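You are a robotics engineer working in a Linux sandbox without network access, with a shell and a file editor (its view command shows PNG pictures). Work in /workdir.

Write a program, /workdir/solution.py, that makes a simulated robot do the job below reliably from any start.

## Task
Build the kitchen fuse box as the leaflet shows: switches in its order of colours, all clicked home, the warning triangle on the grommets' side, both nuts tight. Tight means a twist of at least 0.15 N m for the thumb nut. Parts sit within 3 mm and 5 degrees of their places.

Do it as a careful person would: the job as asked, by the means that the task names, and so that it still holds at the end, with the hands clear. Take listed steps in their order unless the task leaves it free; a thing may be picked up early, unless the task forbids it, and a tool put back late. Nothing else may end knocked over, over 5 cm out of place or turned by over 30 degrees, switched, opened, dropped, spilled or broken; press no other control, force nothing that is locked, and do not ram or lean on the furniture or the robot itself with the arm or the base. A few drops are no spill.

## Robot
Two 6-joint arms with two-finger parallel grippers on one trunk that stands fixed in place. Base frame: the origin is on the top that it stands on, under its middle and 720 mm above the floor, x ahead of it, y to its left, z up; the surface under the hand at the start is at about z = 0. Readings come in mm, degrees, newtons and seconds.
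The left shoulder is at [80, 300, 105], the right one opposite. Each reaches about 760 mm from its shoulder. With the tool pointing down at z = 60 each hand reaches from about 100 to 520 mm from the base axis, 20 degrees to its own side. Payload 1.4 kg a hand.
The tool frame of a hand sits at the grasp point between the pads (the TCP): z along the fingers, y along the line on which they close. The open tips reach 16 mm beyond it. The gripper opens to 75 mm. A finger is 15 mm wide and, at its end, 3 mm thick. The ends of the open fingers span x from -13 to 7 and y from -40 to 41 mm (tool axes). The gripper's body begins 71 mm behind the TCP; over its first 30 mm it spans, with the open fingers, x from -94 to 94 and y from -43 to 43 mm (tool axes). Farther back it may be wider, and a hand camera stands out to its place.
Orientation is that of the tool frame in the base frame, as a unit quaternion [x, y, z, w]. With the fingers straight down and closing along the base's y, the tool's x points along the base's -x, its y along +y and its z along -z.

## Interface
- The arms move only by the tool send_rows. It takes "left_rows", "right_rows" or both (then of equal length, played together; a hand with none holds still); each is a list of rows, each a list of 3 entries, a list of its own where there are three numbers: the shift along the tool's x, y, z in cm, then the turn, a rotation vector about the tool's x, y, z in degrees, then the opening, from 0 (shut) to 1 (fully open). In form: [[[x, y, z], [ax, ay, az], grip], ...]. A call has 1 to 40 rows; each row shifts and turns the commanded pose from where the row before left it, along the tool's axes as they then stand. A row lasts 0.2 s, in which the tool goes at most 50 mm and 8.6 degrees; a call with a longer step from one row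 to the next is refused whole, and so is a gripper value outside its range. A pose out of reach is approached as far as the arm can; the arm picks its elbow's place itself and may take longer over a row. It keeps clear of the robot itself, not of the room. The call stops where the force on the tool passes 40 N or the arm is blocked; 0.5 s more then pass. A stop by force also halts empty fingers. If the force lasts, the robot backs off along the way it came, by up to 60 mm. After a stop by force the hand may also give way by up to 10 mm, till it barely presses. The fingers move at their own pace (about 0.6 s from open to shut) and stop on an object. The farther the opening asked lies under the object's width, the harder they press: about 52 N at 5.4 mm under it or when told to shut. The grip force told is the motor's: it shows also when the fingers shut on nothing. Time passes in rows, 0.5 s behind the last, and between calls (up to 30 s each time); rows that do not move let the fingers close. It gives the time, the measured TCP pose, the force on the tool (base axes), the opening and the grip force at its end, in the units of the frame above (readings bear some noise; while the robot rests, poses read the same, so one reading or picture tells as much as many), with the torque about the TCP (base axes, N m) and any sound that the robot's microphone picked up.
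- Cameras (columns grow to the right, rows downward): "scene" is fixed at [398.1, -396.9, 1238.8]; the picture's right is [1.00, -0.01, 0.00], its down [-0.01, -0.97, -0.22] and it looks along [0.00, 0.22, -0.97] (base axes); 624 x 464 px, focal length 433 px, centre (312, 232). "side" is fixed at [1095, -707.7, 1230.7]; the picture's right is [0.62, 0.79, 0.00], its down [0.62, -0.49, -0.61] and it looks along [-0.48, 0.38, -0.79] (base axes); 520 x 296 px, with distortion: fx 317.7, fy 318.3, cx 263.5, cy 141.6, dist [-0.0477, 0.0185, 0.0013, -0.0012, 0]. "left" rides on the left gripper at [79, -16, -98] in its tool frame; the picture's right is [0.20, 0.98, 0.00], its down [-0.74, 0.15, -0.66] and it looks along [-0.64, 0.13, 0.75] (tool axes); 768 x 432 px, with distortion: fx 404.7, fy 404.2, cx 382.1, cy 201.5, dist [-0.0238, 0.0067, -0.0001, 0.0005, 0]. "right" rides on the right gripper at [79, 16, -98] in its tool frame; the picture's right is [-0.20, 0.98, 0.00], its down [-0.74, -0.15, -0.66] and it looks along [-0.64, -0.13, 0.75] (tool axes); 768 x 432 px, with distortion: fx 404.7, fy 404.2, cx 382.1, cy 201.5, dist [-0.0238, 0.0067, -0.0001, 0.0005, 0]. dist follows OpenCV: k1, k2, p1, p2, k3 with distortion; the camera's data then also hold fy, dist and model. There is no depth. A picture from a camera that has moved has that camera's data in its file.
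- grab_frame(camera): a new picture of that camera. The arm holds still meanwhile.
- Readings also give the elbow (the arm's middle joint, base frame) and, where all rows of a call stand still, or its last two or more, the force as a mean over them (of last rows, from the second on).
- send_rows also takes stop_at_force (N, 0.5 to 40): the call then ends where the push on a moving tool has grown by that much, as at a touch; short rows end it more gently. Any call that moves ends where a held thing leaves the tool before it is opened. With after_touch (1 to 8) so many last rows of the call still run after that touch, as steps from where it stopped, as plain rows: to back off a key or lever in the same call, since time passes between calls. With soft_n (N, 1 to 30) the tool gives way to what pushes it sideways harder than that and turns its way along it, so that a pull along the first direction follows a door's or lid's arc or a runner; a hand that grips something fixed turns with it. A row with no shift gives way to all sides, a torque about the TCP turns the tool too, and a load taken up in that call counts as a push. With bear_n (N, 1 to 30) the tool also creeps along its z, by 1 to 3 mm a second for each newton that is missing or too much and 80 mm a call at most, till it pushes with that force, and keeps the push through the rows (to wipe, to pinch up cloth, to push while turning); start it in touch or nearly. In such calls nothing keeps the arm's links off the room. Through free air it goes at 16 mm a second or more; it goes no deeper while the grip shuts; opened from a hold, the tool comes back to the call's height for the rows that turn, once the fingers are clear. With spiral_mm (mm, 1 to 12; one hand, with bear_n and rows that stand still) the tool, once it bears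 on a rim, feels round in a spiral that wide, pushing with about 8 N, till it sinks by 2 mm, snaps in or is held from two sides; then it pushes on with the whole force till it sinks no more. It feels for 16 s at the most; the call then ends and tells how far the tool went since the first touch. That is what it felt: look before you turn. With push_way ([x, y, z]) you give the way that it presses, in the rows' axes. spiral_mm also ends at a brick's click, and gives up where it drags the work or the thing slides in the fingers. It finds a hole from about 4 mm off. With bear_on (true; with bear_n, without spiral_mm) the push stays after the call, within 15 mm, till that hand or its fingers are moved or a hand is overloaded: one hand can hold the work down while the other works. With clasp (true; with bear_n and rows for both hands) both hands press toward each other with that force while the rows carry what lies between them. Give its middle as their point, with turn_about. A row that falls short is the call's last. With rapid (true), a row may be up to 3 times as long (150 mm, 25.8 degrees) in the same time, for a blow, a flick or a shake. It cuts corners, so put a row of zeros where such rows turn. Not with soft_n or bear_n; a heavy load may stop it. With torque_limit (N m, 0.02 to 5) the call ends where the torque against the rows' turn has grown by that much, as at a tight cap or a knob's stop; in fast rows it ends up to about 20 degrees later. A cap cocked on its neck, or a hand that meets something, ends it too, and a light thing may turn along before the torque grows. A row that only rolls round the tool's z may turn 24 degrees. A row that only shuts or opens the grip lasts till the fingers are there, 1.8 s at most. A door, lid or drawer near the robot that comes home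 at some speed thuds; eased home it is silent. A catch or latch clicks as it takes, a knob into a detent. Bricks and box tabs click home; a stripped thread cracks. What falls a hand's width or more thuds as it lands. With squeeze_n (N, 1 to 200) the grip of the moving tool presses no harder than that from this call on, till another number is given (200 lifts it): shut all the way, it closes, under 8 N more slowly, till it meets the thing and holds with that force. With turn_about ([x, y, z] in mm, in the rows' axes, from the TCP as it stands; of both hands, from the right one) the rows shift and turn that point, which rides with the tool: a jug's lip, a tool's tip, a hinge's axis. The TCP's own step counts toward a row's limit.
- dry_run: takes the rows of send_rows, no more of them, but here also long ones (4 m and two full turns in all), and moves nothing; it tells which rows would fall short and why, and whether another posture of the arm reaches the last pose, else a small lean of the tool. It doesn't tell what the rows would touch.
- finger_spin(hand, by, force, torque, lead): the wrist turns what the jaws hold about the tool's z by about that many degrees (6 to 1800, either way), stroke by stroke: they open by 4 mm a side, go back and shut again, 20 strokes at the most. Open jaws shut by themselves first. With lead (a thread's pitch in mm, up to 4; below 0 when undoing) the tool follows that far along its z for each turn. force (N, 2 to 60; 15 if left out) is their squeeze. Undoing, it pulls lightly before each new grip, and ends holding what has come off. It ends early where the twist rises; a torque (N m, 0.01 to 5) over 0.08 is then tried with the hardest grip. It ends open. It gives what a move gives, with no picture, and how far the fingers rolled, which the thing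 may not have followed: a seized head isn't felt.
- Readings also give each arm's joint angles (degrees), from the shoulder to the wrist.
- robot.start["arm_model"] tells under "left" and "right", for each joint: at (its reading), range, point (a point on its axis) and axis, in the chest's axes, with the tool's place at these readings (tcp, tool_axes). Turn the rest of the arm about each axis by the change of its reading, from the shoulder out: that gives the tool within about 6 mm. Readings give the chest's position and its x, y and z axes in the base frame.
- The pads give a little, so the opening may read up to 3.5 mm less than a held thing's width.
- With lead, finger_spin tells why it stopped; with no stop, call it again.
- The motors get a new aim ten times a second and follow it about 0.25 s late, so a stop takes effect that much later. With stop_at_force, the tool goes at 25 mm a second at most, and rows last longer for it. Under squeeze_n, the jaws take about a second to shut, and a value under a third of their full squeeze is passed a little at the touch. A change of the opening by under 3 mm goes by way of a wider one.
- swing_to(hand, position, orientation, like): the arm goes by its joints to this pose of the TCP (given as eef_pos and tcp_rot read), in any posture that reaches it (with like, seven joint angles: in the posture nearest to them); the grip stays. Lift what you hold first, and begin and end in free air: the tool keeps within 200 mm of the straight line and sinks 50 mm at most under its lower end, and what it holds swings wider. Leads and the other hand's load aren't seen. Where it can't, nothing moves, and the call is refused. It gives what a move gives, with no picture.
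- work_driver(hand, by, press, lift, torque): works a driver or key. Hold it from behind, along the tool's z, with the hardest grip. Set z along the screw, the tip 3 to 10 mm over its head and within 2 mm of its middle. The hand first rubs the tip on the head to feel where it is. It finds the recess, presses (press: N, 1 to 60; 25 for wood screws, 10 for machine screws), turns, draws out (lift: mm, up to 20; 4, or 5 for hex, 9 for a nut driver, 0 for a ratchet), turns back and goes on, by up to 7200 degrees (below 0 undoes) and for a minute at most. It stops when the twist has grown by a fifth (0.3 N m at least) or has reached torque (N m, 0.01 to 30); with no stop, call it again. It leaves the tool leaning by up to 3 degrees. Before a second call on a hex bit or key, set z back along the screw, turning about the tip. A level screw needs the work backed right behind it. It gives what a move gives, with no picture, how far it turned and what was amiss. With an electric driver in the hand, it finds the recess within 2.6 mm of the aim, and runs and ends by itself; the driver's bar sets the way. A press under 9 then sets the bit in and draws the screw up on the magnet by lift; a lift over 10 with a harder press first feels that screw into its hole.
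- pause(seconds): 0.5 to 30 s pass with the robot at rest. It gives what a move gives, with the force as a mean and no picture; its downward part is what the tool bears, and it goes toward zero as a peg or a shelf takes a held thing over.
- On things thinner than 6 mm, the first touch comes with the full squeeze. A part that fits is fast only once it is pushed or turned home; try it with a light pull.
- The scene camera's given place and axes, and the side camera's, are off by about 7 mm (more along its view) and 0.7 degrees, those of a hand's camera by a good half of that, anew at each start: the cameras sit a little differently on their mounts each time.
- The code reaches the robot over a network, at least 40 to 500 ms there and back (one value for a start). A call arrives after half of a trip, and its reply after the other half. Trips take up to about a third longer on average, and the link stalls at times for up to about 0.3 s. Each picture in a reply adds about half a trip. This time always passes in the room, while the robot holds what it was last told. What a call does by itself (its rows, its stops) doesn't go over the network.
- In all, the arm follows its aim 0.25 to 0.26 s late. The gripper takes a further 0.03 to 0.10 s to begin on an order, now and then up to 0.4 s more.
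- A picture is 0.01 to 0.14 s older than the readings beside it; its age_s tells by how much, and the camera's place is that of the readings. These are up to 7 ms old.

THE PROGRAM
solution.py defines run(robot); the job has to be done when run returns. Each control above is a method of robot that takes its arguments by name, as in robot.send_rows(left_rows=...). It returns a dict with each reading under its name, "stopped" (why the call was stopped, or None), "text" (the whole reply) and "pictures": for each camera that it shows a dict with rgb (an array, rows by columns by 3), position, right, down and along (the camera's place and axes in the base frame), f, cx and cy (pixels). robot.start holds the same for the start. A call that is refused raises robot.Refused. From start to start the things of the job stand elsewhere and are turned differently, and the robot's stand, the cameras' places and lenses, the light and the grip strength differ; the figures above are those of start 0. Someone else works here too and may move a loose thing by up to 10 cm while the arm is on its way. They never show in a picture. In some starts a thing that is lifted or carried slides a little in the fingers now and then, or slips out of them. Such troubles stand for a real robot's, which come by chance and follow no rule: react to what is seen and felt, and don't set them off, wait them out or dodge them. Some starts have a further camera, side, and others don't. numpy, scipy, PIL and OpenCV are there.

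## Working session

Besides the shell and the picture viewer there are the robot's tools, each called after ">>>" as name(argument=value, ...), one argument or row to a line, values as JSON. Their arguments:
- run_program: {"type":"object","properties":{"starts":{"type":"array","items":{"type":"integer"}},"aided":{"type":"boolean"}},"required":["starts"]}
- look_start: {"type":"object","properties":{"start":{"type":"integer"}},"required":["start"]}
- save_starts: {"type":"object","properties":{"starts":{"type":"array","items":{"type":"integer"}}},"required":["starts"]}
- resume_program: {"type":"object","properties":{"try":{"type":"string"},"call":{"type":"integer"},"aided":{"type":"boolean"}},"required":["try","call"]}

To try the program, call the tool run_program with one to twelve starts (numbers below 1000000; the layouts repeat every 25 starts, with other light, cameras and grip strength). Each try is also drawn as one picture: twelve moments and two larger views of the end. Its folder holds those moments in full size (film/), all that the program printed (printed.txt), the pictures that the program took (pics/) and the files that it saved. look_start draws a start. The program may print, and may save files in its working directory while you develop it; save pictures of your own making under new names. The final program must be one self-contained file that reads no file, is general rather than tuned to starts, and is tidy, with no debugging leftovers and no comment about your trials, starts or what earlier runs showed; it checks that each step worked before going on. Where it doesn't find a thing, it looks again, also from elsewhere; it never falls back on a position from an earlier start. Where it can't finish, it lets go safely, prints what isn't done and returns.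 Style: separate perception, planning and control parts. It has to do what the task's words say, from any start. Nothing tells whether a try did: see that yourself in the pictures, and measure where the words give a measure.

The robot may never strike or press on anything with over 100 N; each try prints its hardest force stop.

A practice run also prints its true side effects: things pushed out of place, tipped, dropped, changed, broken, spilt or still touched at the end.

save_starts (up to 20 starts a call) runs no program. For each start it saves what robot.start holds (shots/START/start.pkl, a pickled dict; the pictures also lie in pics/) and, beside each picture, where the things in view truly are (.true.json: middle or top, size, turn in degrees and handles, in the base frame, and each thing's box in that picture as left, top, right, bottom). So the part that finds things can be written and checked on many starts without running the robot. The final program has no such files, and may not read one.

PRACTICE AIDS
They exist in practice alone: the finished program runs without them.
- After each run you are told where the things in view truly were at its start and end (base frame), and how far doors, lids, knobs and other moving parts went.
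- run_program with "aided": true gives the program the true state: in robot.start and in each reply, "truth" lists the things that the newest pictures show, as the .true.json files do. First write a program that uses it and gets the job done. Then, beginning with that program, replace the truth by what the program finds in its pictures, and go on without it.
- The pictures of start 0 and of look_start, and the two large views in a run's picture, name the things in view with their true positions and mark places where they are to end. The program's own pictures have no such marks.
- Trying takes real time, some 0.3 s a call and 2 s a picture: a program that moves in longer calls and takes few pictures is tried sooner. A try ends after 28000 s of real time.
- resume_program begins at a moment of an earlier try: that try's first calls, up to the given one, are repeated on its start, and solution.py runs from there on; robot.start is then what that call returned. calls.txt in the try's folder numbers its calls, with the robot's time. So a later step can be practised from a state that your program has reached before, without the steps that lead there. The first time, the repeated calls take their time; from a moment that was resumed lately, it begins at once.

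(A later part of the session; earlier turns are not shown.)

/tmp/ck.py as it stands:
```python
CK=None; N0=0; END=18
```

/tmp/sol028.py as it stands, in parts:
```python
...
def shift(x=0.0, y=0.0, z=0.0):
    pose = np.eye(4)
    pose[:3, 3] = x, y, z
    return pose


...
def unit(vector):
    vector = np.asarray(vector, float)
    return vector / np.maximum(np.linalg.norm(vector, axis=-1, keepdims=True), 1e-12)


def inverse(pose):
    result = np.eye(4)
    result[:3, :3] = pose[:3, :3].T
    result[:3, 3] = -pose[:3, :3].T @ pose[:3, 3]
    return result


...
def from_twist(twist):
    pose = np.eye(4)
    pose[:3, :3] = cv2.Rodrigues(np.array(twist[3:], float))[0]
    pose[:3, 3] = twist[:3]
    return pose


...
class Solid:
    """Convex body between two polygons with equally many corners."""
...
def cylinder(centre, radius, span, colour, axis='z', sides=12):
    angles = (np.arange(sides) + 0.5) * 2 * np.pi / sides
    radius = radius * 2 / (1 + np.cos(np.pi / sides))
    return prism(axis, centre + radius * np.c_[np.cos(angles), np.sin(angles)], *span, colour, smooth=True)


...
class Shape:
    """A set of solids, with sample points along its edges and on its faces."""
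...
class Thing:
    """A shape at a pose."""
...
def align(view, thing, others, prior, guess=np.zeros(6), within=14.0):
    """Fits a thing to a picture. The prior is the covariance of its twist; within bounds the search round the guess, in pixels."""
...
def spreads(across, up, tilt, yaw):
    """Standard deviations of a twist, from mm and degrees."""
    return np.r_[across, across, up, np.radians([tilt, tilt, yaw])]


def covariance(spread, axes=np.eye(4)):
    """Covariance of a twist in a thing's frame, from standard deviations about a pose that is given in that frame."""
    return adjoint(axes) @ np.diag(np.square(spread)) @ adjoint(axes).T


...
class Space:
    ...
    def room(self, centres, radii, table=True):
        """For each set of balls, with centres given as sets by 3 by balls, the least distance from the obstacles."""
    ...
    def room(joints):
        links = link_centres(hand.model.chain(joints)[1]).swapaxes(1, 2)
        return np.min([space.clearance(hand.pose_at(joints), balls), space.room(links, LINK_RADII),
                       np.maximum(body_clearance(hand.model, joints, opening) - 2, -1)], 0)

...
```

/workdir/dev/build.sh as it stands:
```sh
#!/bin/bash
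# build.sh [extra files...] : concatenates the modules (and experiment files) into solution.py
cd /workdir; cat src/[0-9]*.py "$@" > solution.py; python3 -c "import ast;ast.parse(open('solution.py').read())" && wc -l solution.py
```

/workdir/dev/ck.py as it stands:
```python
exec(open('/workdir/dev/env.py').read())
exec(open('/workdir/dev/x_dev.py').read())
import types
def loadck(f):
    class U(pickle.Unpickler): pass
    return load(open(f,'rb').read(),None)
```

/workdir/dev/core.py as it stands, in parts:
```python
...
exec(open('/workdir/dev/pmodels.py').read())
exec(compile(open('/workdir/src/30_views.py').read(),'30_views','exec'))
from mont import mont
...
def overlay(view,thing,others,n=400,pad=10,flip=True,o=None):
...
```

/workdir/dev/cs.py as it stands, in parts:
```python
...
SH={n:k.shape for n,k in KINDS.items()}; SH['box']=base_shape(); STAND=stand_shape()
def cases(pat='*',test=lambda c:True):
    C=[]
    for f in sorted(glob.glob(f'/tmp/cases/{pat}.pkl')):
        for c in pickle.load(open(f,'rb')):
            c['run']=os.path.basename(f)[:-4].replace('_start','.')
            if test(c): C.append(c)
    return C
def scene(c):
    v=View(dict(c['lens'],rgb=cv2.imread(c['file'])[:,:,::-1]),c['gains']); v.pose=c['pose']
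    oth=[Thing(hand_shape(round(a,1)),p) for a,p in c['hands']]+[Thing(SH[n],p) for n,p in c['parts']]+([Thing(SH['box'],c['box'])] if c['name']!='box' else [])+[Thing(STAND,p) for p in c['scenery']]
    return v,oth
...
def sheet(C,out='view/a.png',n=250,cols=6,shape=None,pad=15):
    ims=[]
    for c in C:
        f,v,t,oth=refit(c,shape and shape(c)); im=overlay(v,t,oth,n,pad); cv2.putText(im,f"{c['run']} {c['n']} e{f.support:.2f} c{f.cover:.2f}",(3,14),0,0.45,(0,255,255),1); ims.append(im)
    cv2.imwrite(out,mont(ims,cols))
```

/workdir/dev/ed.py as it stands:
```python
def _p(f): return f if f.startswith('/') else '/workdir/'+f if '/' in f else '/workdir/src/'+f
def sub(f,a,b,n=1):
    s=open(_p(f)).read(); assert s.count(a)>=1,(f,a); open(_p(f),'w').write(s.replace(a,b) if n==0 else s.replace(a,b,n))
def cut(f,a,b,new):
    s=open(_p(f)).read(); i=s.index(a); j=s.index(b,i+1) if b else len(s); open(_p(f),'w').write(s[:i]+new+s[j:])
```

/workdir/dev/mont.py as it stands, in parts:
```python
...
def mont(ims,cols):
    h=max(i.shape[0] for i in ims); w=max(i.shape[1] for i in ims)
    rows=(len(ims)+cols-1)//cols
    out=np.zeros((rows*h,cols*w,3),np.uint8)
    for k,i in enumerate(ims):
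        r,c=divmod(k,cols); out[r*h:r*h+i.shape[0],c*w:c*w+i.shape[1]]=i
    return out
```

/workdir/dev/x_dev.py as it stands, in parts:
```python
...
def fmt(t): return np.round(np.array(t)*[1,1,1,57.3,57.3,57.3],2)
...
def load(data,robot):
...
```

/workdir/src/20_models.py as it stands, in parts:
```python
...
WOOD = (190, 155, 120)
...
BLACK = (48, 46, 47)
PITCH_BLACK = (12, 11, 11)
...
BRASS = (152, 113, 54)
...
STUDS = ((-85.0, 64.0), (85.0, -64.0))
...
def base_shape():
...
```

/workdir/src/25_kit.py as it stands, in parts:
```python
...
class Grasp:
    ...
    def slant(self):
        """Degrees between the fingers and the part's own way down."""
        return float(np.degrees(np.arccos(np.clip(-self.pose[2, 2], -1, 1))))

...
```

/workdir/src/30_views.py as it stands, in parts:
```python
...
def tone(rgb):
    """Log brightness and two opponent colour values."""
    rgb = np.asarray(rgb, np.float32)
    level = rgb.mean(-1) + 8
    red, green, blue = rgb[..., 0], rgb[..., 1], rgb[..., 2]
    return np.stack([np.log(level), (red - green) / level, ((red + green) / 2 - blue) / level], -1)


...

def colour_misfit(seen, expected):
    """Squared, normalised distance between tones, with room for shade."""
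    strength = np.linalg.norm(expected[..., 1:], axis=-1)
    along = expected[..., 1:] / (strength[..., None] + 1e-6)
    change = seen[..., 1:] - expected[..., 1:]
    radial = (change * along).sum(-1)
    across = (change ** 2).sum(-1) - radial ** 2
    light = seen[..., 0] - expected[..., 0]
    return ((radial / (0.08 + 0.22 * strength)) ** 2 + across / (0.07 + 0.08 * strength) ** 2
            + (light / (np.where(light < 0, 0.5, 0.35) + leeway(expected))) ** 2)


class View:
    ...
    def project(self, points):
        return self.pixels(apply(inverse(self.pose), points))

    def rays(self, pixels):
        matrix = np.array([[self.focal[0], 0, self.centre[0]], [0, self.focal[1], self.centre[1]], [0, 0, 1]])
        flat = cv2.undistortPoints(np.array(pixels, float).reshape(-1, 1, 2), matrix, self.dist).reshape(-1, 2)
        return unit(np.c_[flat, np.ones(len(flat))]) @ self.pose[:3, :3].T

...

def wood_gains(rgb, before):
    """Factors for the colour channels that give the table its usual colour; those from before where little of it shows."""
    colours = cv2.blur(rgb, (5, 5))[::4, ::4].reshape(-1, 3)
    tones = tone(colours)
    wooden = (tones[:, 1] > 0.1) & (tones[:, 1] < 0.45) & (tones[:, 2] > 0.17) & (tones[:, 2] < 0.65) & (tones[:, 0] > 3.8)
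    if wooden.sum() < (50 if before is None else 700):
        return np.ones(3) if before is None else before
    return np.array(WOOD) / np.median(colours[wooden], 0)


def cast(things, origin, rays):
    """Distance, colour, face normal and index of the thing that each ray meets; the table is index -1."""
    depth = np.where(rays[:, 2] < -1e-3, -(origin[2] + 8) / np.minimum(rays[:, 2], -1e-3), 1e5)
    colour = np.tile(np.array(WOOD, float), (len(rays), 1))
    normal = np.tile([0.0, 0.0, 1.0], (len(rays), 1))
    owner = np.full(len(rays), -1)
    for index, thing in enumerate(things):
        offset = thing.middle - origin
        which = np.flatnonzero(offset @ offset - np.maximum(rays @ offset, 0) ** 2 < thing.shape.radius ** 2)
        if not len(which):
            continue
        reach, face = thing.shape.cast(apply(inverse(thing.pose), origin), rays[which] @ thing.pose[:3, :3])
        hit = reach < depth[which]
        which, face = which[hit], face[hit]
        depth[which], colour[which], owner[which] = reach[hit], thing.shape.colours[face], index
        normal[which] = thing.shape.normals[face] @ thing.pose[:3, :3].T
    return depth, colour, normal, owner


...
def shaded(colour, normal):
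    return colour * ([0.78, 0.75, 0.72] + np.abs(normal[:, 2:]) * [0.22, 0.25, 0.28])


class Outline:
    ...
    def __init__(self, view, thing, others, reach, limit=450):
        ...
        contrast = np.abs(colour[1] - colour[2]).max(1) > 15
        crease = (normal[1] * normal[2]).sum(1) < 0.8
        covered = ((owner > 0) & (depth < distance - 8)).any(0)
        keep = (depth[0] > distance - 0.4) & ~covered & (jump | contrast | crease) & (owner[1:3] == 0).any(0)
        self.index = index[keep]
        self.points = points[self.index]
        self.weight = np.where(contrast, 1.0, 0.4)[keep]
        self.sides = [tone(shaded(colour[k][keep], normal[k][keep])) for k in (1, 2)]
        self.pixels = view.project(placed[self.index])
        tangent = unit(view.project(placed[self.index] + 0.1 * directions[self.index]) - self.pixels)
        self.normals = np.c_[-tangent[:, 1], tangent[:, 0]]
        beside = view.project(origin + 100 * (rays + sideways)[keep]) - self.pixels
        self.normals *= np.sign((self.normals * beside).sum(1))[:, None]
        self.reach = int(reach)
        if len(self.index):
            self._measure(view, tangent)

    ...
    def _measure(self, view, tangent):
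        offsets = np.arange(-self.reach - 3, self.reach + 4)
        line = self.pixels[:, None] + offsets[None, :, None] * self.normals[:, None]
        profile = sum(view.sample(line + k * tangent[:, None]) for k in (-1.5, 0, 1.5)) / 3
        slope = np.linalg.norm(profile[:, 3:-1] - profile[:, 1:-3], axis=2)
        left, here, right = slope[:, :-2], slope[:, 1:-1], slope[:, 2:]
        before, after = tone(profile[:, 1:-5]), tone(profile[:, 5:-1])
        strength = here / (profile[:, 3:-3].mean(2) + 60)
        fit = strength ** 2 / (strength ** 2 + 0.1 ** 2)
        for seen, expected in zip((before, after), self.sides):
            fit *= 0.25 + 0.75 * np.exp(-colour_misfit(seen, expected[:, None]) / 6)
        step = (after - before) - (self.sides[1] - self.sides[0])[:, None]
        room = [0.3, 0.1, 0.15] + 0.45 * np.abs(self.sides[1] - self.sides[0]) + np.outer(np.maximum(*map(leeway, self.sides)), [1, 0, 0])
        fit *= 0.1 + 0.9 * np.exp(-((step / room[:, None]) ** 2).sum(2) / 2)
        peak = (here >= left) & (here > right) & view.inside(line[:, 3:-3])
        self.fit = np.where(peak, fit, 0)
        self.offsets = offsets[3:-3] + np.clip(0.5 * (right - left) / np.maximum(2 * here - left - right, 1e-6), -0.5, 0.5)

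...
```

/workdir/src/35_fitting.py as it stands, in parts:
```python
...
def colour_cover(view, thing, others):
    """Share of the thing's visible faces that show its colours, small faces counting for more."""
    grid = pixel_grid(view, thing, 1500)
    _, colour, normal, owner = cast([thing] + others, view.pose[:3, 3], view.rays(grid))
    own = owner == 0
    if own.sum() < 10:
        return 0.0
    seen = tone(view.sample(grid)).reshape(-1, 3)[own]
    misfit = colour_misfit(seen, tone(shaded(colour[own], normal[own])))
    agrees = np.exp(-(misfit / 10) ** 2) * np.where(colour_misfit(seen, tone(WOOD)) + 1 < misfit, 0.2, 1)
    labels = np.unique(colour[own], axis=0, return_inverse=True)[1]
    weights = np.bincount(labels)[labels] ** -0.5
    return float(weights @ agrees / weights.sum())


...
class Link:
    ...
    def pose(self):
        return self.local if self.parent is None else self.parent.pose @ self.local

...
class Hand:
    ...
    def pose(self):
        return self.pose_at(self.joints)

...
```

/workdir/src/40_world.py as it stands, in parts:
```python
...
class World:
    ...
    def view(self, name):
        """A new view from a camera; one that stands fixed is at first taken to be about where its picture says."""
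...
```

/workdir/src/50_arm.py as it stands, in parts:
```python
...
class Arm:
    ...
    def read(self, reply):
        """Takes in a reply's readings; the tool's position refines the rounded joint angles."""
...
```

```bash
cd /workdir; ls /tmp/cases; cat > /tmp/a.py <<'E'
exec(open('/workdir/dev/cs.py').read())
C=cases('029*',lambda c:c['name']=='thumb nut' and c['state']=='held')
for c in C: print(c['run'],c['n'],np.round(c['fit'][:3],2),fmt(c['twist']),end=' | ')
seen={}
S=[]
for c in C:
    k=c['run']; seen[k]=seen.get(k,0)+1
    if seen[k] in (1,3,6,9): S.append(c)
sheet(S[:24])
E
python /tmp/a.py | cut -c1-3000
```

```text
028_start0.pkl
028_start1.pkl
028_start2.pkl
028_start6.pkl
029_start0-15.pkl
029_start0-17.pkl
029_start10-15.pkl
029_start10-17.pkl
029_start11-15.pkl
029_start12-15.pkl
029_start19-15.pkl
029_start2-15.pkl
029_start2-17.pkl
029_start3-15.pkl
029_start4-15.pkl
029_start4-17.pkl
029_start6-15.pkl
029_start8-15.pkl
029.0-15 740 [ 0.78  0.92 68.  ] [-0.77 -0.24 -0.53 -0.3   1.19 -0.13] | 029.0-15 742 [ 0.76  0.92 67.  ] [-0.36 -0.07 -0.33 -0.02  0.11 -0.11] | 029.10-15 646 [ 0.72  0.93 72.  ] [-0.6   0.3  -0.05  0.66  1.56 -0.08] | 029.10-15 648 [ 0.7   0.91 72.  ] [ 0.08 -0.03  0.06 -0.04  0.14 -0.08] | 029.11-15 684 [ 0.47  0.71 79.  ] [-0.02 -0.03  0.12  0.54  0.26 -0.04] | 029.11-15 686 [ 0.51  0.74 79.  ] [-0.06  0.04  0.03  0.03  0.05  0.01] | 029.11-15 690 [ 0.52  0.75 79.  ] [-0.27  0.31  0.21  0.17  0.14  0.03] | 029.11-15 698 [ 0.53  0.75 79.  ] [ 0.11 -0.2  -0.08 -0.18 -0.06 -0.03] | 029.11-15 703 [ 0.49  0.74 79.  ] [-0.05  0.12  0.05  0.12  0.01  0.01] | 029.11-15 708 [ 0.49  0.73 79.  ] [ 0.07 -0.06 -0.03 -0.1  -0.13 -0.  ] | 029.11-15 715 [ 0.51  0.74 79.  ] [-0.15  0.22  0.13  0.13  0.04  0.05] | 029.11-15 733 [ 0.2   0.48 66.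  ] [ 3.7  -4.99 -1.82 -9.89 -5.94  0.05] | 029.11-15 753 [ 0.65  0.77 67.  ] [-0.07 -0.16  0.66  0.32 -1.34  0.07] | 029.11-15 755 [ 0.65  0.77 67.  ] [-0.04 -0.04  0.26  0.19 -0.43  0.04] | 029.12-15 828 [ 0.37  0.63 67.  ] [ 5.74 -0.58 -0.16  0.05 -8.22  0.02] | 029.12-15 830 [ 0.4   0.57 70.  ] [ 0.3  -0.04  0.79 -0.48 -5.41 -0.05] | 029.12-15 837 [ 0.66  0.9  65.  ] [ 4.61 -0.28 -1.61  1.    5.19  0.03] | 029.12-15 862 [ 0.69  0.9  68.  ] [-0.79 -0.31  0.31 -0.85  1.45  0.04] | 029.12-15 864 [ 0.73  0.91 69.  ] [-0.   -0.02 -0.04 -0.07 -0.1   0.05] | 029.12-15 870 [ 0.69  0.91 69.  ] [ 0.1   0.05  0.06  0.08 -0.09  0.08] | 029.12-15 874 [ 0.7   0.91 69.  ] [ 0.07  0.04  0.08  0.01 -0.02  0.07] | 029.19-15 777 [ 0.81  0.94 68.  ] [-0.84 -0.14  1.42  0.12 -1.73  0.07] | 029.19-15 779 [ 0.79  0.93 68.  ] [-0.66 -0.16  0.97 -0.05  0.08  0.08] | 029.2-15 771 [ 0.31  0.6  70.  ] [ 4.1   5.   -3.28  2.2  -1.69  0.18] | 029.2-15 777 [ 0.28  0.57 71.  ] [-0.06 -0.1  -0.03 -0.18  0.09  0.55] | 029.2-15 796 [ 0.78  0.92 69.  ] [-1.23 -0.4  -1.   -0.06  1.67 -0.02] | 029.2-15 798 [ 0.76  0.92 70.  ] [-0.38 -0.03 -0.42  0.22 -0.06 -0.05] | 029.3-15 814 [ 0.87  0.94 64.  ] [-1.56  0.36  1.75 -0.2  -1.04  0.01] | 029.3-15 816 [ 0.84  0.94 65.  ] [-0.91  0.15  1.29 -0.    0.23  0.08] | 029.4-15 802 [ 0.51  0.72 72.  ] [-0.26 -0.06  0.42 -0.21  0.55  0.01] | 029.4-15 804 [ 0.51  0.73 72.  ] [-0.05  0.01  0.06  0.09 -0.07  0.03] | 029.6-15 637 [ 0.35  0.58 67.  ] [-6.03 -1.44 -2.77 -1.54  6.36  0.37] | 029.6-15 642 [ 0.3   0.66 72.  ] [-0.38 -0.29 -0.33  0.28 -0.67  0.04] | 029.6-15 666 [ 0.31  0.59 72.  ] [ 1.8  -0.57 -1.3   0.42 -0.69 -1.03] | 029.6-15 671 [ 0.54  0.77 72.  ] [ 0.85 -0.14 -0.92  0.44  0.45  0.17] | 029.6-15 691 [ 0.36  0.54 66.  ] [-8.24  4.28 -3.66  7.68 15.55  0.39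] | 029.6-15 696 [ 0.42  0.72 73.  ] [-0.56  0.03 -0.53 -0.64  0.61 -0.13] | 029.6-15 717 [ 0.36  0.56 66.  ] [ 7.98  1.91 -3.92  2.66 -9.91  0.22] | 029.6-15 722 [ 0.46  0.64 74.  ] [ 0.1   0.22 -0.47 -0.3   0.71  0.05] | 029.6-15 743 [ 0.36  0.54 66.  ] [ -2.53  -8.47  -3.29 -12.55   2.8    0.14] | 029.6-15 748 [ 0.46  0.74 72.  ] [-0.35 -1.51 -0.76 -
```

View /workdir/view/a.png

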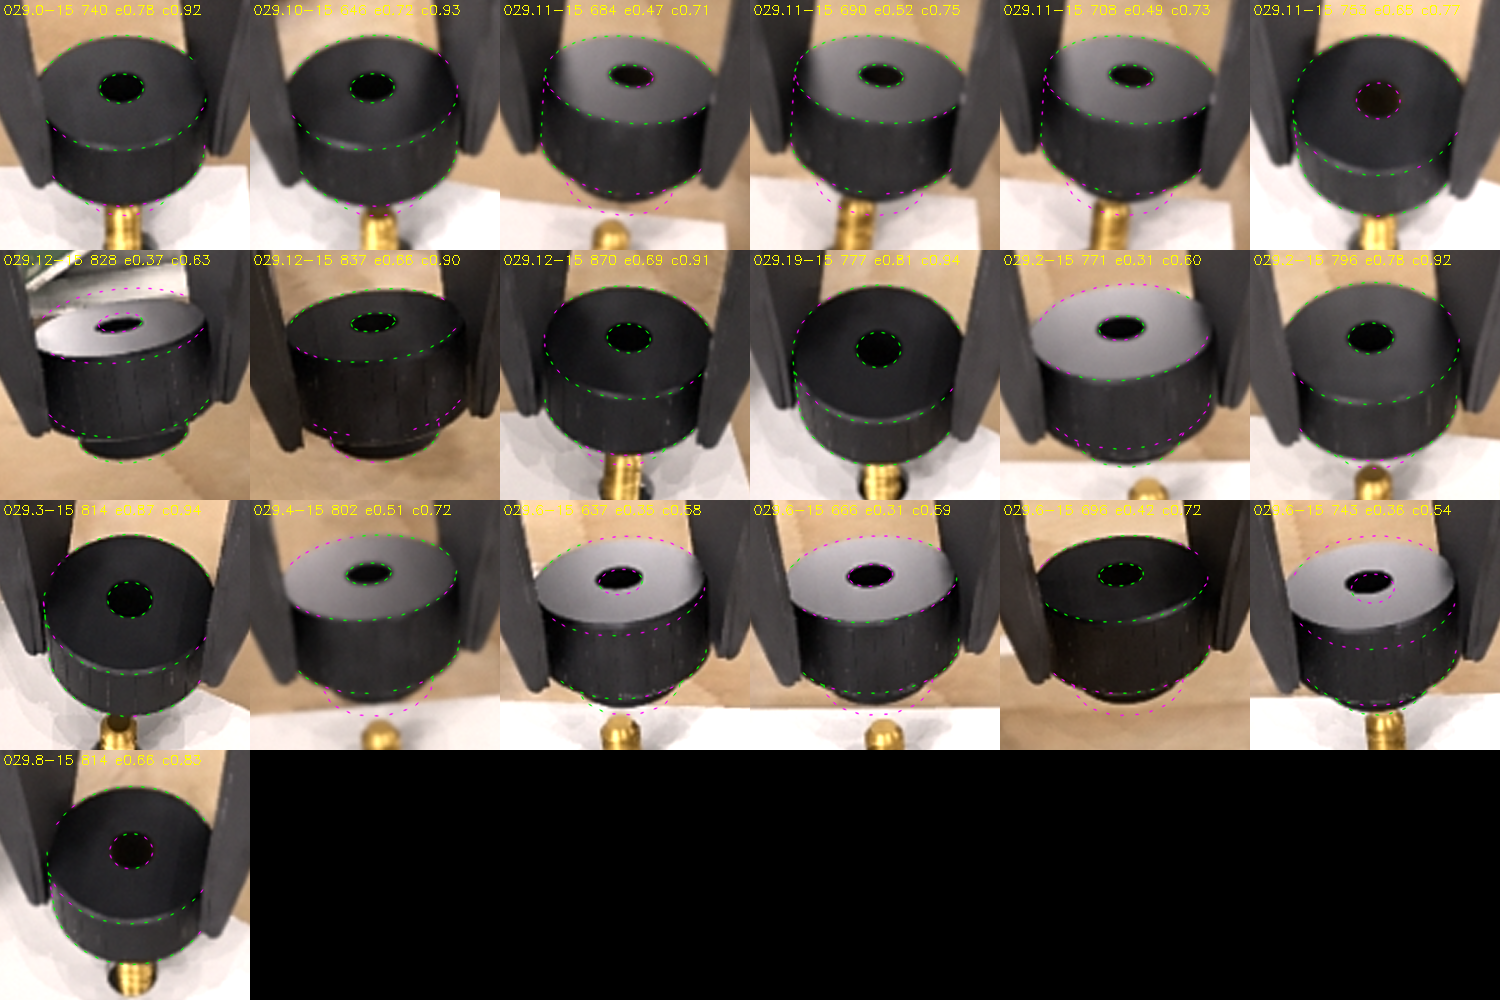

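```bash
cd /workdir; export OMP_NUM_THREADS=1 OPENBLAS_NUM_THREADS=1; python - <<'E'
exec(open('/workdir/dev/ed.py').read())
f='src/30_views.py'
sub(f,'''def colour_misfit(seen, expected):
    """Squared, normalised distance between tones, with room for shade."""''','''def sheen(colour, normal, rays):
    """How much lighter than usual faces may look: dark ones that face up mirror the room when seen at a slant."""
    return (colour.max(-1) < 100) * (normal[..., 2] > 0.8) * 2.2 * np.maximum(0.8 + (normal * rays).sum(-1), 0)


def colour_misfit(seen, expected, lighter=0.0):
    """Squared, normalised distance between tones, with room for shade and for being so much lighter."""''')
sub(f,'''np.where(light < 0, 0.5, 0.35)''','''np.where(light < 0, 0.5, 0.35 + lighter)''')
sub(f,'''        self.pixels = view.project(placed[self.index])
''','''        self.sheens = sheen(colour[1:3], normal[1:3], rays)[:, keep]
        self.pixels = view.project(placed[self.index])
''')
sub(f,'''        for seen, expected in zip((before, after), self.sides):
            fit *= 0.25 + 0.75 * np.exp(-colour_misfit(seen, expected[:, None]) / 6)''','''        for seen, expected, lighter in zip((before, after), self.sides, self.sheens):
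            fit *= 0.25 + 0.75 * np.exp(-colour_misfit(seen, expected[:, None], lighter[:, None]) / 6)''')
sub(f,'''        room = [0.3, 0.1, 0.15] + 0.45 * np.abs(self.sides[1] - self.sides[0]) + np.outer(np.maximum(*map(leeway, self.sides)), [1, 0, 0])
''','''        room = [0.3, 0.1, 0.15] + 0.45 * np.abs(self.sides[1] - self.sides[0])
        room[:, 0] += np.maximum(*map(leeway, self.sides)) + self.sheens.max(0)
''')
cut(f,'def wood_gains(rgb, before):','def cast(','''def wood_gains(rgb, before):
    """Factors for the colour channels that give the table its usual colour.

    A camera's exposure changes from picture to picture, but not its cast: that is kept from before where little wood shows.
    """
    colours = cv2.blur(rgb, (5, 5))[::4, ::4].reshape(-1, 3)
    balance = np.ones(3) if before is None else before / before.mean()
    light, red, yellow = tone(colours * balance).T
    wooden = (red > 0.1) & (red < 0.45) & (yellow > 0.17) & (yellow < (0.65 if before is None else 0.5)) & (light > 3.8)
    if wooden.sum() < (50 if before is None else 700):
        return np.ones(3) if before is None else before
    gains, kept = np.array(WOOD) / np.median(colours[wooden], 0), 0 if before is None else 3000 / (3000 + wooden.sum())
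    return (1 - kept) * gains + kept * balance * gains.mean()


''')
f='src/35_fitting.py'
sub(f,'''    _, colour, normal, owner = cast([thing] + others, view.pose[:3, 3], view.rays(grid))
    own = owner == 0
    if own.sum() < 10:''','''    rays = view.rays(grid)
    _, colour, normal, owner = cast([thing] + others, view.pose[:3, 3], rays)
    own = owner == 0
    if own.sum() < 10:''')
sub(f,'''    misfit = colour_misfit(seen, tone(shaded(colour[own], normal[own])))
    agrees''','''    misfit = colour_misfit(seen, tone(shaded(colour[own], normal[own])), sheen(colour, normal, rays)[own])
    agrees''')
E
sed -n '/^class Solid/,/^class Thing/p' src/10_geometry.py; grep -h "thumb nut" -A12 shots/0/pics/*scene.true.json | head -30 | tr -d ' \n'
```

```text
class Solid:
    """Convex body between two polygons with equally many corners."""

    def __init__(self, low, high, colour, smooth=False, sharp=True):
        count = len(low)
        self.corners = np.vstack([low, high]).astype(float)
        self.colour = np.array(colour, float)
        ring = np.arange(count)
        after = (ring + 1) % count
        faces = [ring, ring + count] + [np.array([i, j, j + count, i + count]) for i, j in zip(ring, after)]
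        middle = self.corners.mean(0)
        normals = []
        for face in faces:
            points = self.corners[face] - middle
            normal = unit(np.cross(points, np.roll(points, -1, 0)).sum(0))
            normals.append(normal * np.sign(normal @ points.mean(0)))
        self.normals = np.array(normals)
        self.offsets = (self.corners @ self.normals.T).max(0)
        self.faces = faces
        self.decal = np.linalg.norm(self.corners[:count] - self.corners[count:], axis=1).max() < 0.2
        # An edge is (corner, corner, face, face, shows only as an outline).
        self.edges = [(i + count, j + count, 1, i + 2, False) for i, j in zip(ring, after)] if sharp else []
        if sharp and not self.decal:
            self.edges += [(i, j, 0, i + 2, False) for i, j in zip(ring, after)]
            self.edges += [(j, j + count, i + 2, j + 2, smooth) for i, j in zip(ring, after)]


def prism(axis, outline, start, end, colour, **style):
    """Outline, given in the other two axes, drawn out along an axis."""
    index = 'xyz'.index(axis)
    outline = np.array(outline, float)
    return Solid(np.insert(outline, index, start, 1), np.insert(outline, index, end, 1), colour, **style)


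def rectangle(us, vs):
    return [(us[0], vs[0]), (us[1], vs[0]), (us[1], vs[1]), (us[0], vs[1])]


def block(xs, ys, zs, colour, **style):
    return prism('z', rectangle(xs, ys), *zs, colour, **style)


def cylinder(centre, radius, span, colour, axis='z', sides=12):
    angles = (np.arange(sides) + 0.5) * 2 * np.pi / sides
    radius = radius * 2 / (1 + np.cos(np.pi / sides))
    return prism(axis, centre + radius * np.c_[np.cos(angles), np.sin(angles)], *span, colour, smooth=True)


def both(half):
    return -half, half


class Shape:
    """A set of solids, with sample points along its edges and on its faces."""

    def __init__(self, solids, pitch=3.0):
        self.solids = solids
        self.pitch = pitch
        self.normals = np.vstack([s.normals for s in solids])
        self.offsets = np.concatenate([s.offsets for s in solids])
        sizes = [len(s.normals) for s in solids]
        self.starts = np.r_[0, np.cumsum(sizes)[:-1]]
        self.colours = np.repeat([s.colour for s in solids], sizes, 0)
        self.corners = np.vstack([s.corners for s in solids])
        self.low, self.high = self.corners.min(0), self.corners.max(0)
        self.middle = (self.low + self.high) / 2
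        self.radius = float(np.linalg.norm(self.high - self.middle))
        self.bounds = np.array([[s.corners.min(0), s.corners.max(0)] for s in solids])

    def edges(self):
        """Points on the edges, with direction, the normals of both faces and the outline flag."""
        rows = []
        for solid in self.solids:
            for i, j, f, g, smooth in solid.edges:
                a, b = solid.corners[i], solid.corners[j]
                count = max(1, round(np.linalg.norm(b - a) / self.pitch))
                shared = np.concatenate([unit(b - a), solid.normals[f], solid.normals[g], [smooth]])
                rows.append(np.hstack([a + (b - a) * (np.arange(count)[:, None] + 0.5) / count, np.tile(shared, (count, 1))]))
        rows = np.vstack(rows)
        rows = rows[self.distance(rows[:, :3]) > -0.12]
        return rows[:, :3], rows[:, 3:6], rows[:, 6:9], rows[:, 9:12], rows[:, 12] > 0

    def skin(self):
        """Evenly spread points on the surface, the corners among them."""
        pitch = max(6.0, self.radius / 9)
        points = [self.corners]
        for solid in self.solids:
            for a, b, c, d in (solid.corners[face] for face in solid.faces if len(face) == 4):
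                u, v = (np.linspace(0, 1, int(np.linalg.norm(end - a) / pitch) + 2) for end in (b, d))
                u, v = (w.reshape(-1, 1) for w in np.meshgrid(u, v))
                points.append((1 - v) * (a + u * (b - a)) + v * (d + u * (c - d)))
        points = np.vstack(points)
        points = points[np.argsort(-np.abs((points - self.middle) / (self.high - self.low)).sum(1), kind='stable')]
        return points[np.unique(np.rint(points / pitch), axis=0, return_index=True)[1]]

    def _planes(self):
        """The bounding planes of the solids that have volume, in one array for each number of faces."""
        groups = {}
        for solid in self.solids:
            if not solid.decal:
                groups.setdefault(len(solid.normals), []).append(np.c_[solid.normals, -solid.offsets])
        return [np.array(group, np.float32) for group in groups.values()]

    def distance(self, points):
        """Signed distance of points from the shape; a little too small near edges."""
        columns = np.vstack([points.T, np.ones(len(points))], dtype=np.float32)
        return np.min([(planes @ columns).max(1).min(0) for planes in self._planes], 0)

    def cast(self, origin, rays):
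        """For each ray the distance to the first hit (inf for none) and the face that is hit."""
        depth = np.full(len(rays), np.inf)
        face = np.zeros(len(rays), int)
        centres = self.bounds.mean(1) - origin
        radii = np.linalg.norm(self.bounds[:, 1] - self.bounds[:, 0], axis=1) / 2
        near = (centres ** 2).sum(1) - (rays @ centres.T) ** 2 < radii ** 2
        for solid, start, passing in zip(self.solids, self.starts, near.T):
            which = np.flatnonzero(passing)
            if not len(which):
                continue
            slope = rays[which] @ solid.normals.T
            slope[slope == 0] = 1e-12
            reach = (solid.offsets - solid.normals @ origin) / slope
            entries = np.where(slope < 0, reach, -np.inf)
            entry = entries.max(1)
            hit = (entry < np.where(slope > 0, reach, np.inf).min(1)) & (entry > 0) & (entry < depth[which])
            depth[which[hit]] = entry[hit]
            face[which[hit]] = start + entries[hit].argmax(1)
        return depth, face


class Thing:
```

```bash
cd /workdir; export OMP_NUM_THREADS=1 OPENBLAS_NUM_THREADS=1; dev/build.sh >/dev/null; cat dev/env.py; cat > /tmp/a.py <<'E'
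exec(open('/workdir/dev/cs.py').read())
C=cases('029*',lambda c:c['name']=='thumb nut')
print([ (t['size'],t['centre']) for c in C for t in c['truth']][:3])
H=[c for c in C if c['state']=='held']; seen={}; S=[]
for c in H:
    k=c['run']; seen[k]=seen.get(k,0)+1
    if seen[k] in (1,5,9) and np.abs(c['twist'][:3]).max()<5: S.append(c)
Lo=[c for c in C if c['state']=='loose' and c['fit'][2]>60][::2]
print(len(S),len(Lo))
SC=[(c,*scene(c)) for c in S+Lo]
def mk(R,zb,rh,z0,rb,top=18): return Shape([cylinder((0,0),R,(zb,top),BLACK,sides=20),cylinder((0,0),rh,(z0,zb),BLACK),cylinder((0,0),rb,(top,top+.1),PITCH_BLACK)],2)
def ev(p):
    sh=mk(*p); F=[align(v,Thing(sh,c['thing']@from_twist(c['twist']*(c['state']=='loose'))),o,c['prior']) for c,v,o in SC]; s=np.array([f.support for f in F]); return s[:len(S)].mean(),s[len(S):].mean(),np.mean([f.twist[2]+c['twist'][2] for f,c in zip(F[len(S):],Lo)])
p=np.array([12,6.8,8,0,3.1]); best=ev(p); print(p,best)
for it in range(2):
  for i,st in ((3,1),(1,0.5),(2,0.7),(0,0.25),(4,0.2)):
    for sg in (1,-1):
        imp=False
        while True:
            q=p.copy(); q[i]+=sg*st; e=ev(q)
            if e[0]+e[1]>best[0]+best[1]+0.002: p,best,imp=q,e,True
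            else: break
        if imp: break
    print(p,np.round(best,3))
E
time python /tmp/a.py
```

```text
import sys,pickle,json,time,glob,os
sys.path.insert(0,'/workdir/dev')
for _f in sorted(glob.glob('/workdir/src/[0-9]*.py')): exec(compile(open(_f).read(),_f,'exec'))
from mont import mont
np.set_printoptions(precision=2,suppress=True,linewidth=200)
_s=open('/workdir/dev/core.py').read(); exec(_s[_s.index('def toview'):])
def start(s): return pickle.load(open(f'/workdir/shots/{s}/start.pkl','rb'))
def truth(s): return json.load(open(f'/workdir/shots/{s}/pics/000_scene.true.json'))['things']
[]
10 24
[12.   6.8  8.   0.   3.1] (np.float64(0.7329350239963416), np.float64(0.6028061646803834), np.float64(1.6837404670019112))
[12.   6.8  8.   2.   3.1] [0.82 0.62 1.68]
[12.   6.8  8.   2.   3.1] [0.82 0.62 1.68]
[12.   6.8  8.   2.   3.1] [0.82 0.62 1.68]
[12.25  6.8   8.    2.    3.1 ] [ 0.83  0.62 -0.1 ]
[12.25  6.8   8.    2.    3.3 ] [ 0.84  0.63 -0.18]
[12.25  6.8   8.    2.    3.3 ] [ 0.84  0.63 -0.18]
[12.25  6.8   8.    2.    3.3 ] [ 0.84  0.63 -0.18]
[12.25  6.8   8.    2.    3.3 ] [ 0.84  0.63 -0.18]
[12.25  6.8   8.    2.    3.3 ] [ 0.84  0.63 -0.18]
[12.25  6.8   8.    2.    3.3 ] [ 0.84  0.63 -0.18]
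real	1m2.151s
user	0m59.577s
sys	0m0.308s
```

```bash
cd /workdir; python - <<'E'
import json,glob
n=0
for f in sorted(glob.glob('shots/*/pics/*.true.json')):
    for t in json.load(open(f))['things']:
        if 'nut' in t['name'] or 'window' in t['name']:
            if n<6: print(f,t)
            n+=1
E
grep -n "MISS thumb\|SEATED thumb" runs/029_start{0,2,4,10}/trace.txt | cut -c1-140;  grep -h "fit thumb nut.*est-true" runs/029_start{0,2,4,10}/trace.txt | sed 's/.*est-true//' | tail -12
```

```text
shots/0/pics/000_left.true.json {'name': 'clear window', 'centre': [388.0, -568.0, 9.0], 'size': [189.0, 54.0, 18.0], 'yaw': -18.0, 'tilt': 0, 'foot_top_z': [0.0, 18.0]}
shots/0/pics/000_right.true.json {'name': 'clear window', 'centre': [388.0, -568.0, 9.0], 'size': [189.0, 54.0, 18.0], 'yaw': -18.0, 'tilt': 0, 'foot_top_z': [0.0, 18.0], 'box': [-30, 132, 51, 247]}
shots/0/pics/000_scene.true.json {'name': 'clear window', 'centre': [388.0, -568.0, 9.0], 'size': [189.0, 54.0, 18.0], 'yaw': -18.0, 'tilt': 0, 'foot_top_z': [0.0, 18.0], 'box': [272, 379, 345, 422]}
shots/0/pics/000_side.true.json {'name': 'clear window', 'centre': [388.0, -568.0, 9.0], 'size': [189.0, 54.0, 18.0], 'yaw': -18.0, 'tilt': 0, 'foot_top_z': [0.0, 18.0], 'box': [178, 177, 198, 217]}
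shots/1/pics/000_left.true.json {'name': 'clear window', 'centre': [302.0, -444.0, 9.0], 'size': [189.0, 54.0, 18.0], 'yaw': -71.0, 'tilt': 0, 'foot_top_z': [0.0, 18.0]}
shots/1/pics/000_right.true.json {'name': 'clear window', 'centre': [302.0, -444.0, 9.0], 'size': [189.0, 54.0, 18.0], 'yaw': -71.0, 'tilt': 0, 'foot_top_z': [0.0, 18.0], 'box': [-30, -32, 66, 63]}
runs/029_start0/trace.txt:423:  [749 t=1921] SEATED thumb nut False [ 0.15 -0.47  6.02 -0.31  0.09  0.  ]
runs/029_start0/trace.txt:428:  [755 t=1933] MISS thumb nut False True [ 0.34 -0.29  5.71 -0.46 -0.56 -0.  ]
runs/029_start0/trace.txt:529:  [969 t=2378] SEATED thumb nut False [-0.47  0.3   6.21  0.06  0.1  -0.  ]
runs/029_start0/trace.txt:534:  [975 t=2390] MISS thumb nut False True [-0.16 -0.07  4.56  0.06 -0.03 -0.  ]
runs/029_start2/trace.txt:466:  [808 t=2005] SEATED thumb nut False [-1.42 -1.37  5.62 -0.22 -0.04  0.  ]
runs/029_start2/trace.txt:471:  [814 t=2018] MISS thumb nut False True [ 0.02 -0.29  4.32 -0.11  0.17  0.  ]
runs/029_start2/trace.txt:565:  [1006 t=2433] SEATED thumb nut False [-1.28 -0.12  5.7   0.05  0.5  -0.  ]
runs/029_start2/trace.txt:570:  [1012 t=2445] MISS thumb nut False True [ 1.99  0.61  8.07  0.17  0.69 -0.  ]
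runs/029_start4/trace.txt:464:  [811 t=2400] SEATED thumb nut False [-0.47 -1.29  4.83 -0.19  0.12  0.  ]
runs/029_start4/trace.txt:469:  [817 t=2414] MISS thumb nut False True [-0.78 -0.59  4.21 -0.17  0.12  0.  ]
runs/029_start4/trace.txt:574:  [1051 t=2924] SEATED thumb nut False [-1.22 -0.57  5.54  0.32  0.11  0.  ]
runs/029_start4/trace.txt:579:  [1057 t=2939] MISS thumb nut False True [-0.43 -0.69  4.61 -1.11 -0.8   0.  ]
runs/029_start10/trace.txt:382:  [656 t=1919] SEATED thumb nut False [ 0.17 -0.37  4.97  0.18 -0.12  0.  ]
runs/029_start10/trace.txt:387:  [662 t=1934] MISS thumb nut False True [-0.75 -0.02  4.72  1.05  1.54  0.  ]
runs/029_start10/trace.txt:457:  [815 t=2301] MISS thumb nut False True [ 0.04 -0.91  0.35  0.22  0.24  0.  ]
runs/029_start10/trace.txt:485:  [852 t=2408] SEATED thumb nut False [-1.18  0.28  5.96 -0.05  0.15  0.  ]
runs/029_start10/trace.txt:490:  [858 t=2421] MISS thumb nut False True [-0.53 -0.08  4.36 -0.15  0.08  0.  ]
```

```bash
cd /workdir; export OMP_NUM_THREADS=1 OPENBLAS_NUM_THREADS=1; cat > /tmp/a.py <<'E'
exec(open('/workdir/dev/cs.py').read())
C=cases('029*-15',lambda c:c['name']=='thumb nut' and c['state']=='held')
seen={}; S=[]
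for c in C:
    k=c['run']; seen[k]=seen.get(k,0)+1
    if seen[k] in (1,2,9): S.append(c)
SH['box']=Shape([s for s in base_shape().solids if not (s.colour==BRASS).all()],4)
def mk(r,top,ch,col=BRASS):
    lo=cylinder((0,0),r,(87,top-ch),col); return Shape([lo,Solid(lo.corners[12:],lo.corners[12:]*[(r-ch*.8)/r,(r-ch*.8)/r,1]+[0,0,ch],col,smooth=True)],0.8)
SC=[]
for c in S:
    v,o=scene(c); o=o+[Thing(SH['thumb nut'],c['thing']@from_twist(c['twist']))]
    P=min((c['box']@shift(*s) for s in STUDS),key=lambda p:np.linalg.norm(p[:2,3]-c['thing'][:2,3]))
    if np.linalg.norm(P[:2,3]-c['thing'][:2,3])<20: SC.append((c,v,o,P))
pr=covariance(spreads(1.5,0.3,0.05,0.05))
def ev(p,show=False):
    sh=mk(*p); F=[align(v,Thing(sh,P),o,pr) for c,v,o,P in SC]
    al=[f.twist[:2]@unit((inverse(P)@v.pose)[:2,3]) for f,(c,v,o,P) in zip(F,SC)]
    if show:
        ims=[]
        for f,(c,v,o,P) in zip(F,SC):
            im=overlay(v,Thing(sh,P@from_twist(f.twist)),o,250,10); cv2.putText(im,f"{c['run']} {c['n']} {f.support:.2f} {f.cover:.2f} {f.size}",(3,14),0,0.45,(0,255,255),1); cv2.putText(im,str(f.twist[:3].round(1)),(3,30),0,0.45,(0,255,255),1); ims.append(im)
        cv2.imwrite('view/a.png',mont(ims,6))
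    return np.round([np.mean([f.support for f in F]),np.mean([f.cover for f in F]),np.mean(al),np.std(al)],2)
for p in [(2.6,99,1),(2.9,99,1),(2.9,101,1),(2.9,103,1),(2.6,101,1),(2.9,101,2),(3.1,101,1)]: print(p,ev(p))
ev((2.9,101,1.2),True)
E
time python /tmp/a.py
```

```text
(2.6, 99, 1) [0.58 0.79 0.86 1.22]
(2.9, 99, 1) [0.61 0.73 0.3  0.59]
(2.9, 101, 1) [0.59 0.71 1.11 0.83]
(2.9, 103, 1) [0.55 0.68 1.71 1.53]
(2.6, 101, 1) [0.54 0.77 1.63 1.26]
(2.9, 101, 2) [0.57 0.71 1.02 0.96]
(3.1, 101, 1) [0.63 0.73 0.51 1.2 ]
real	0m17.932s
user	0m15.982s
sys	0m0.235s
```

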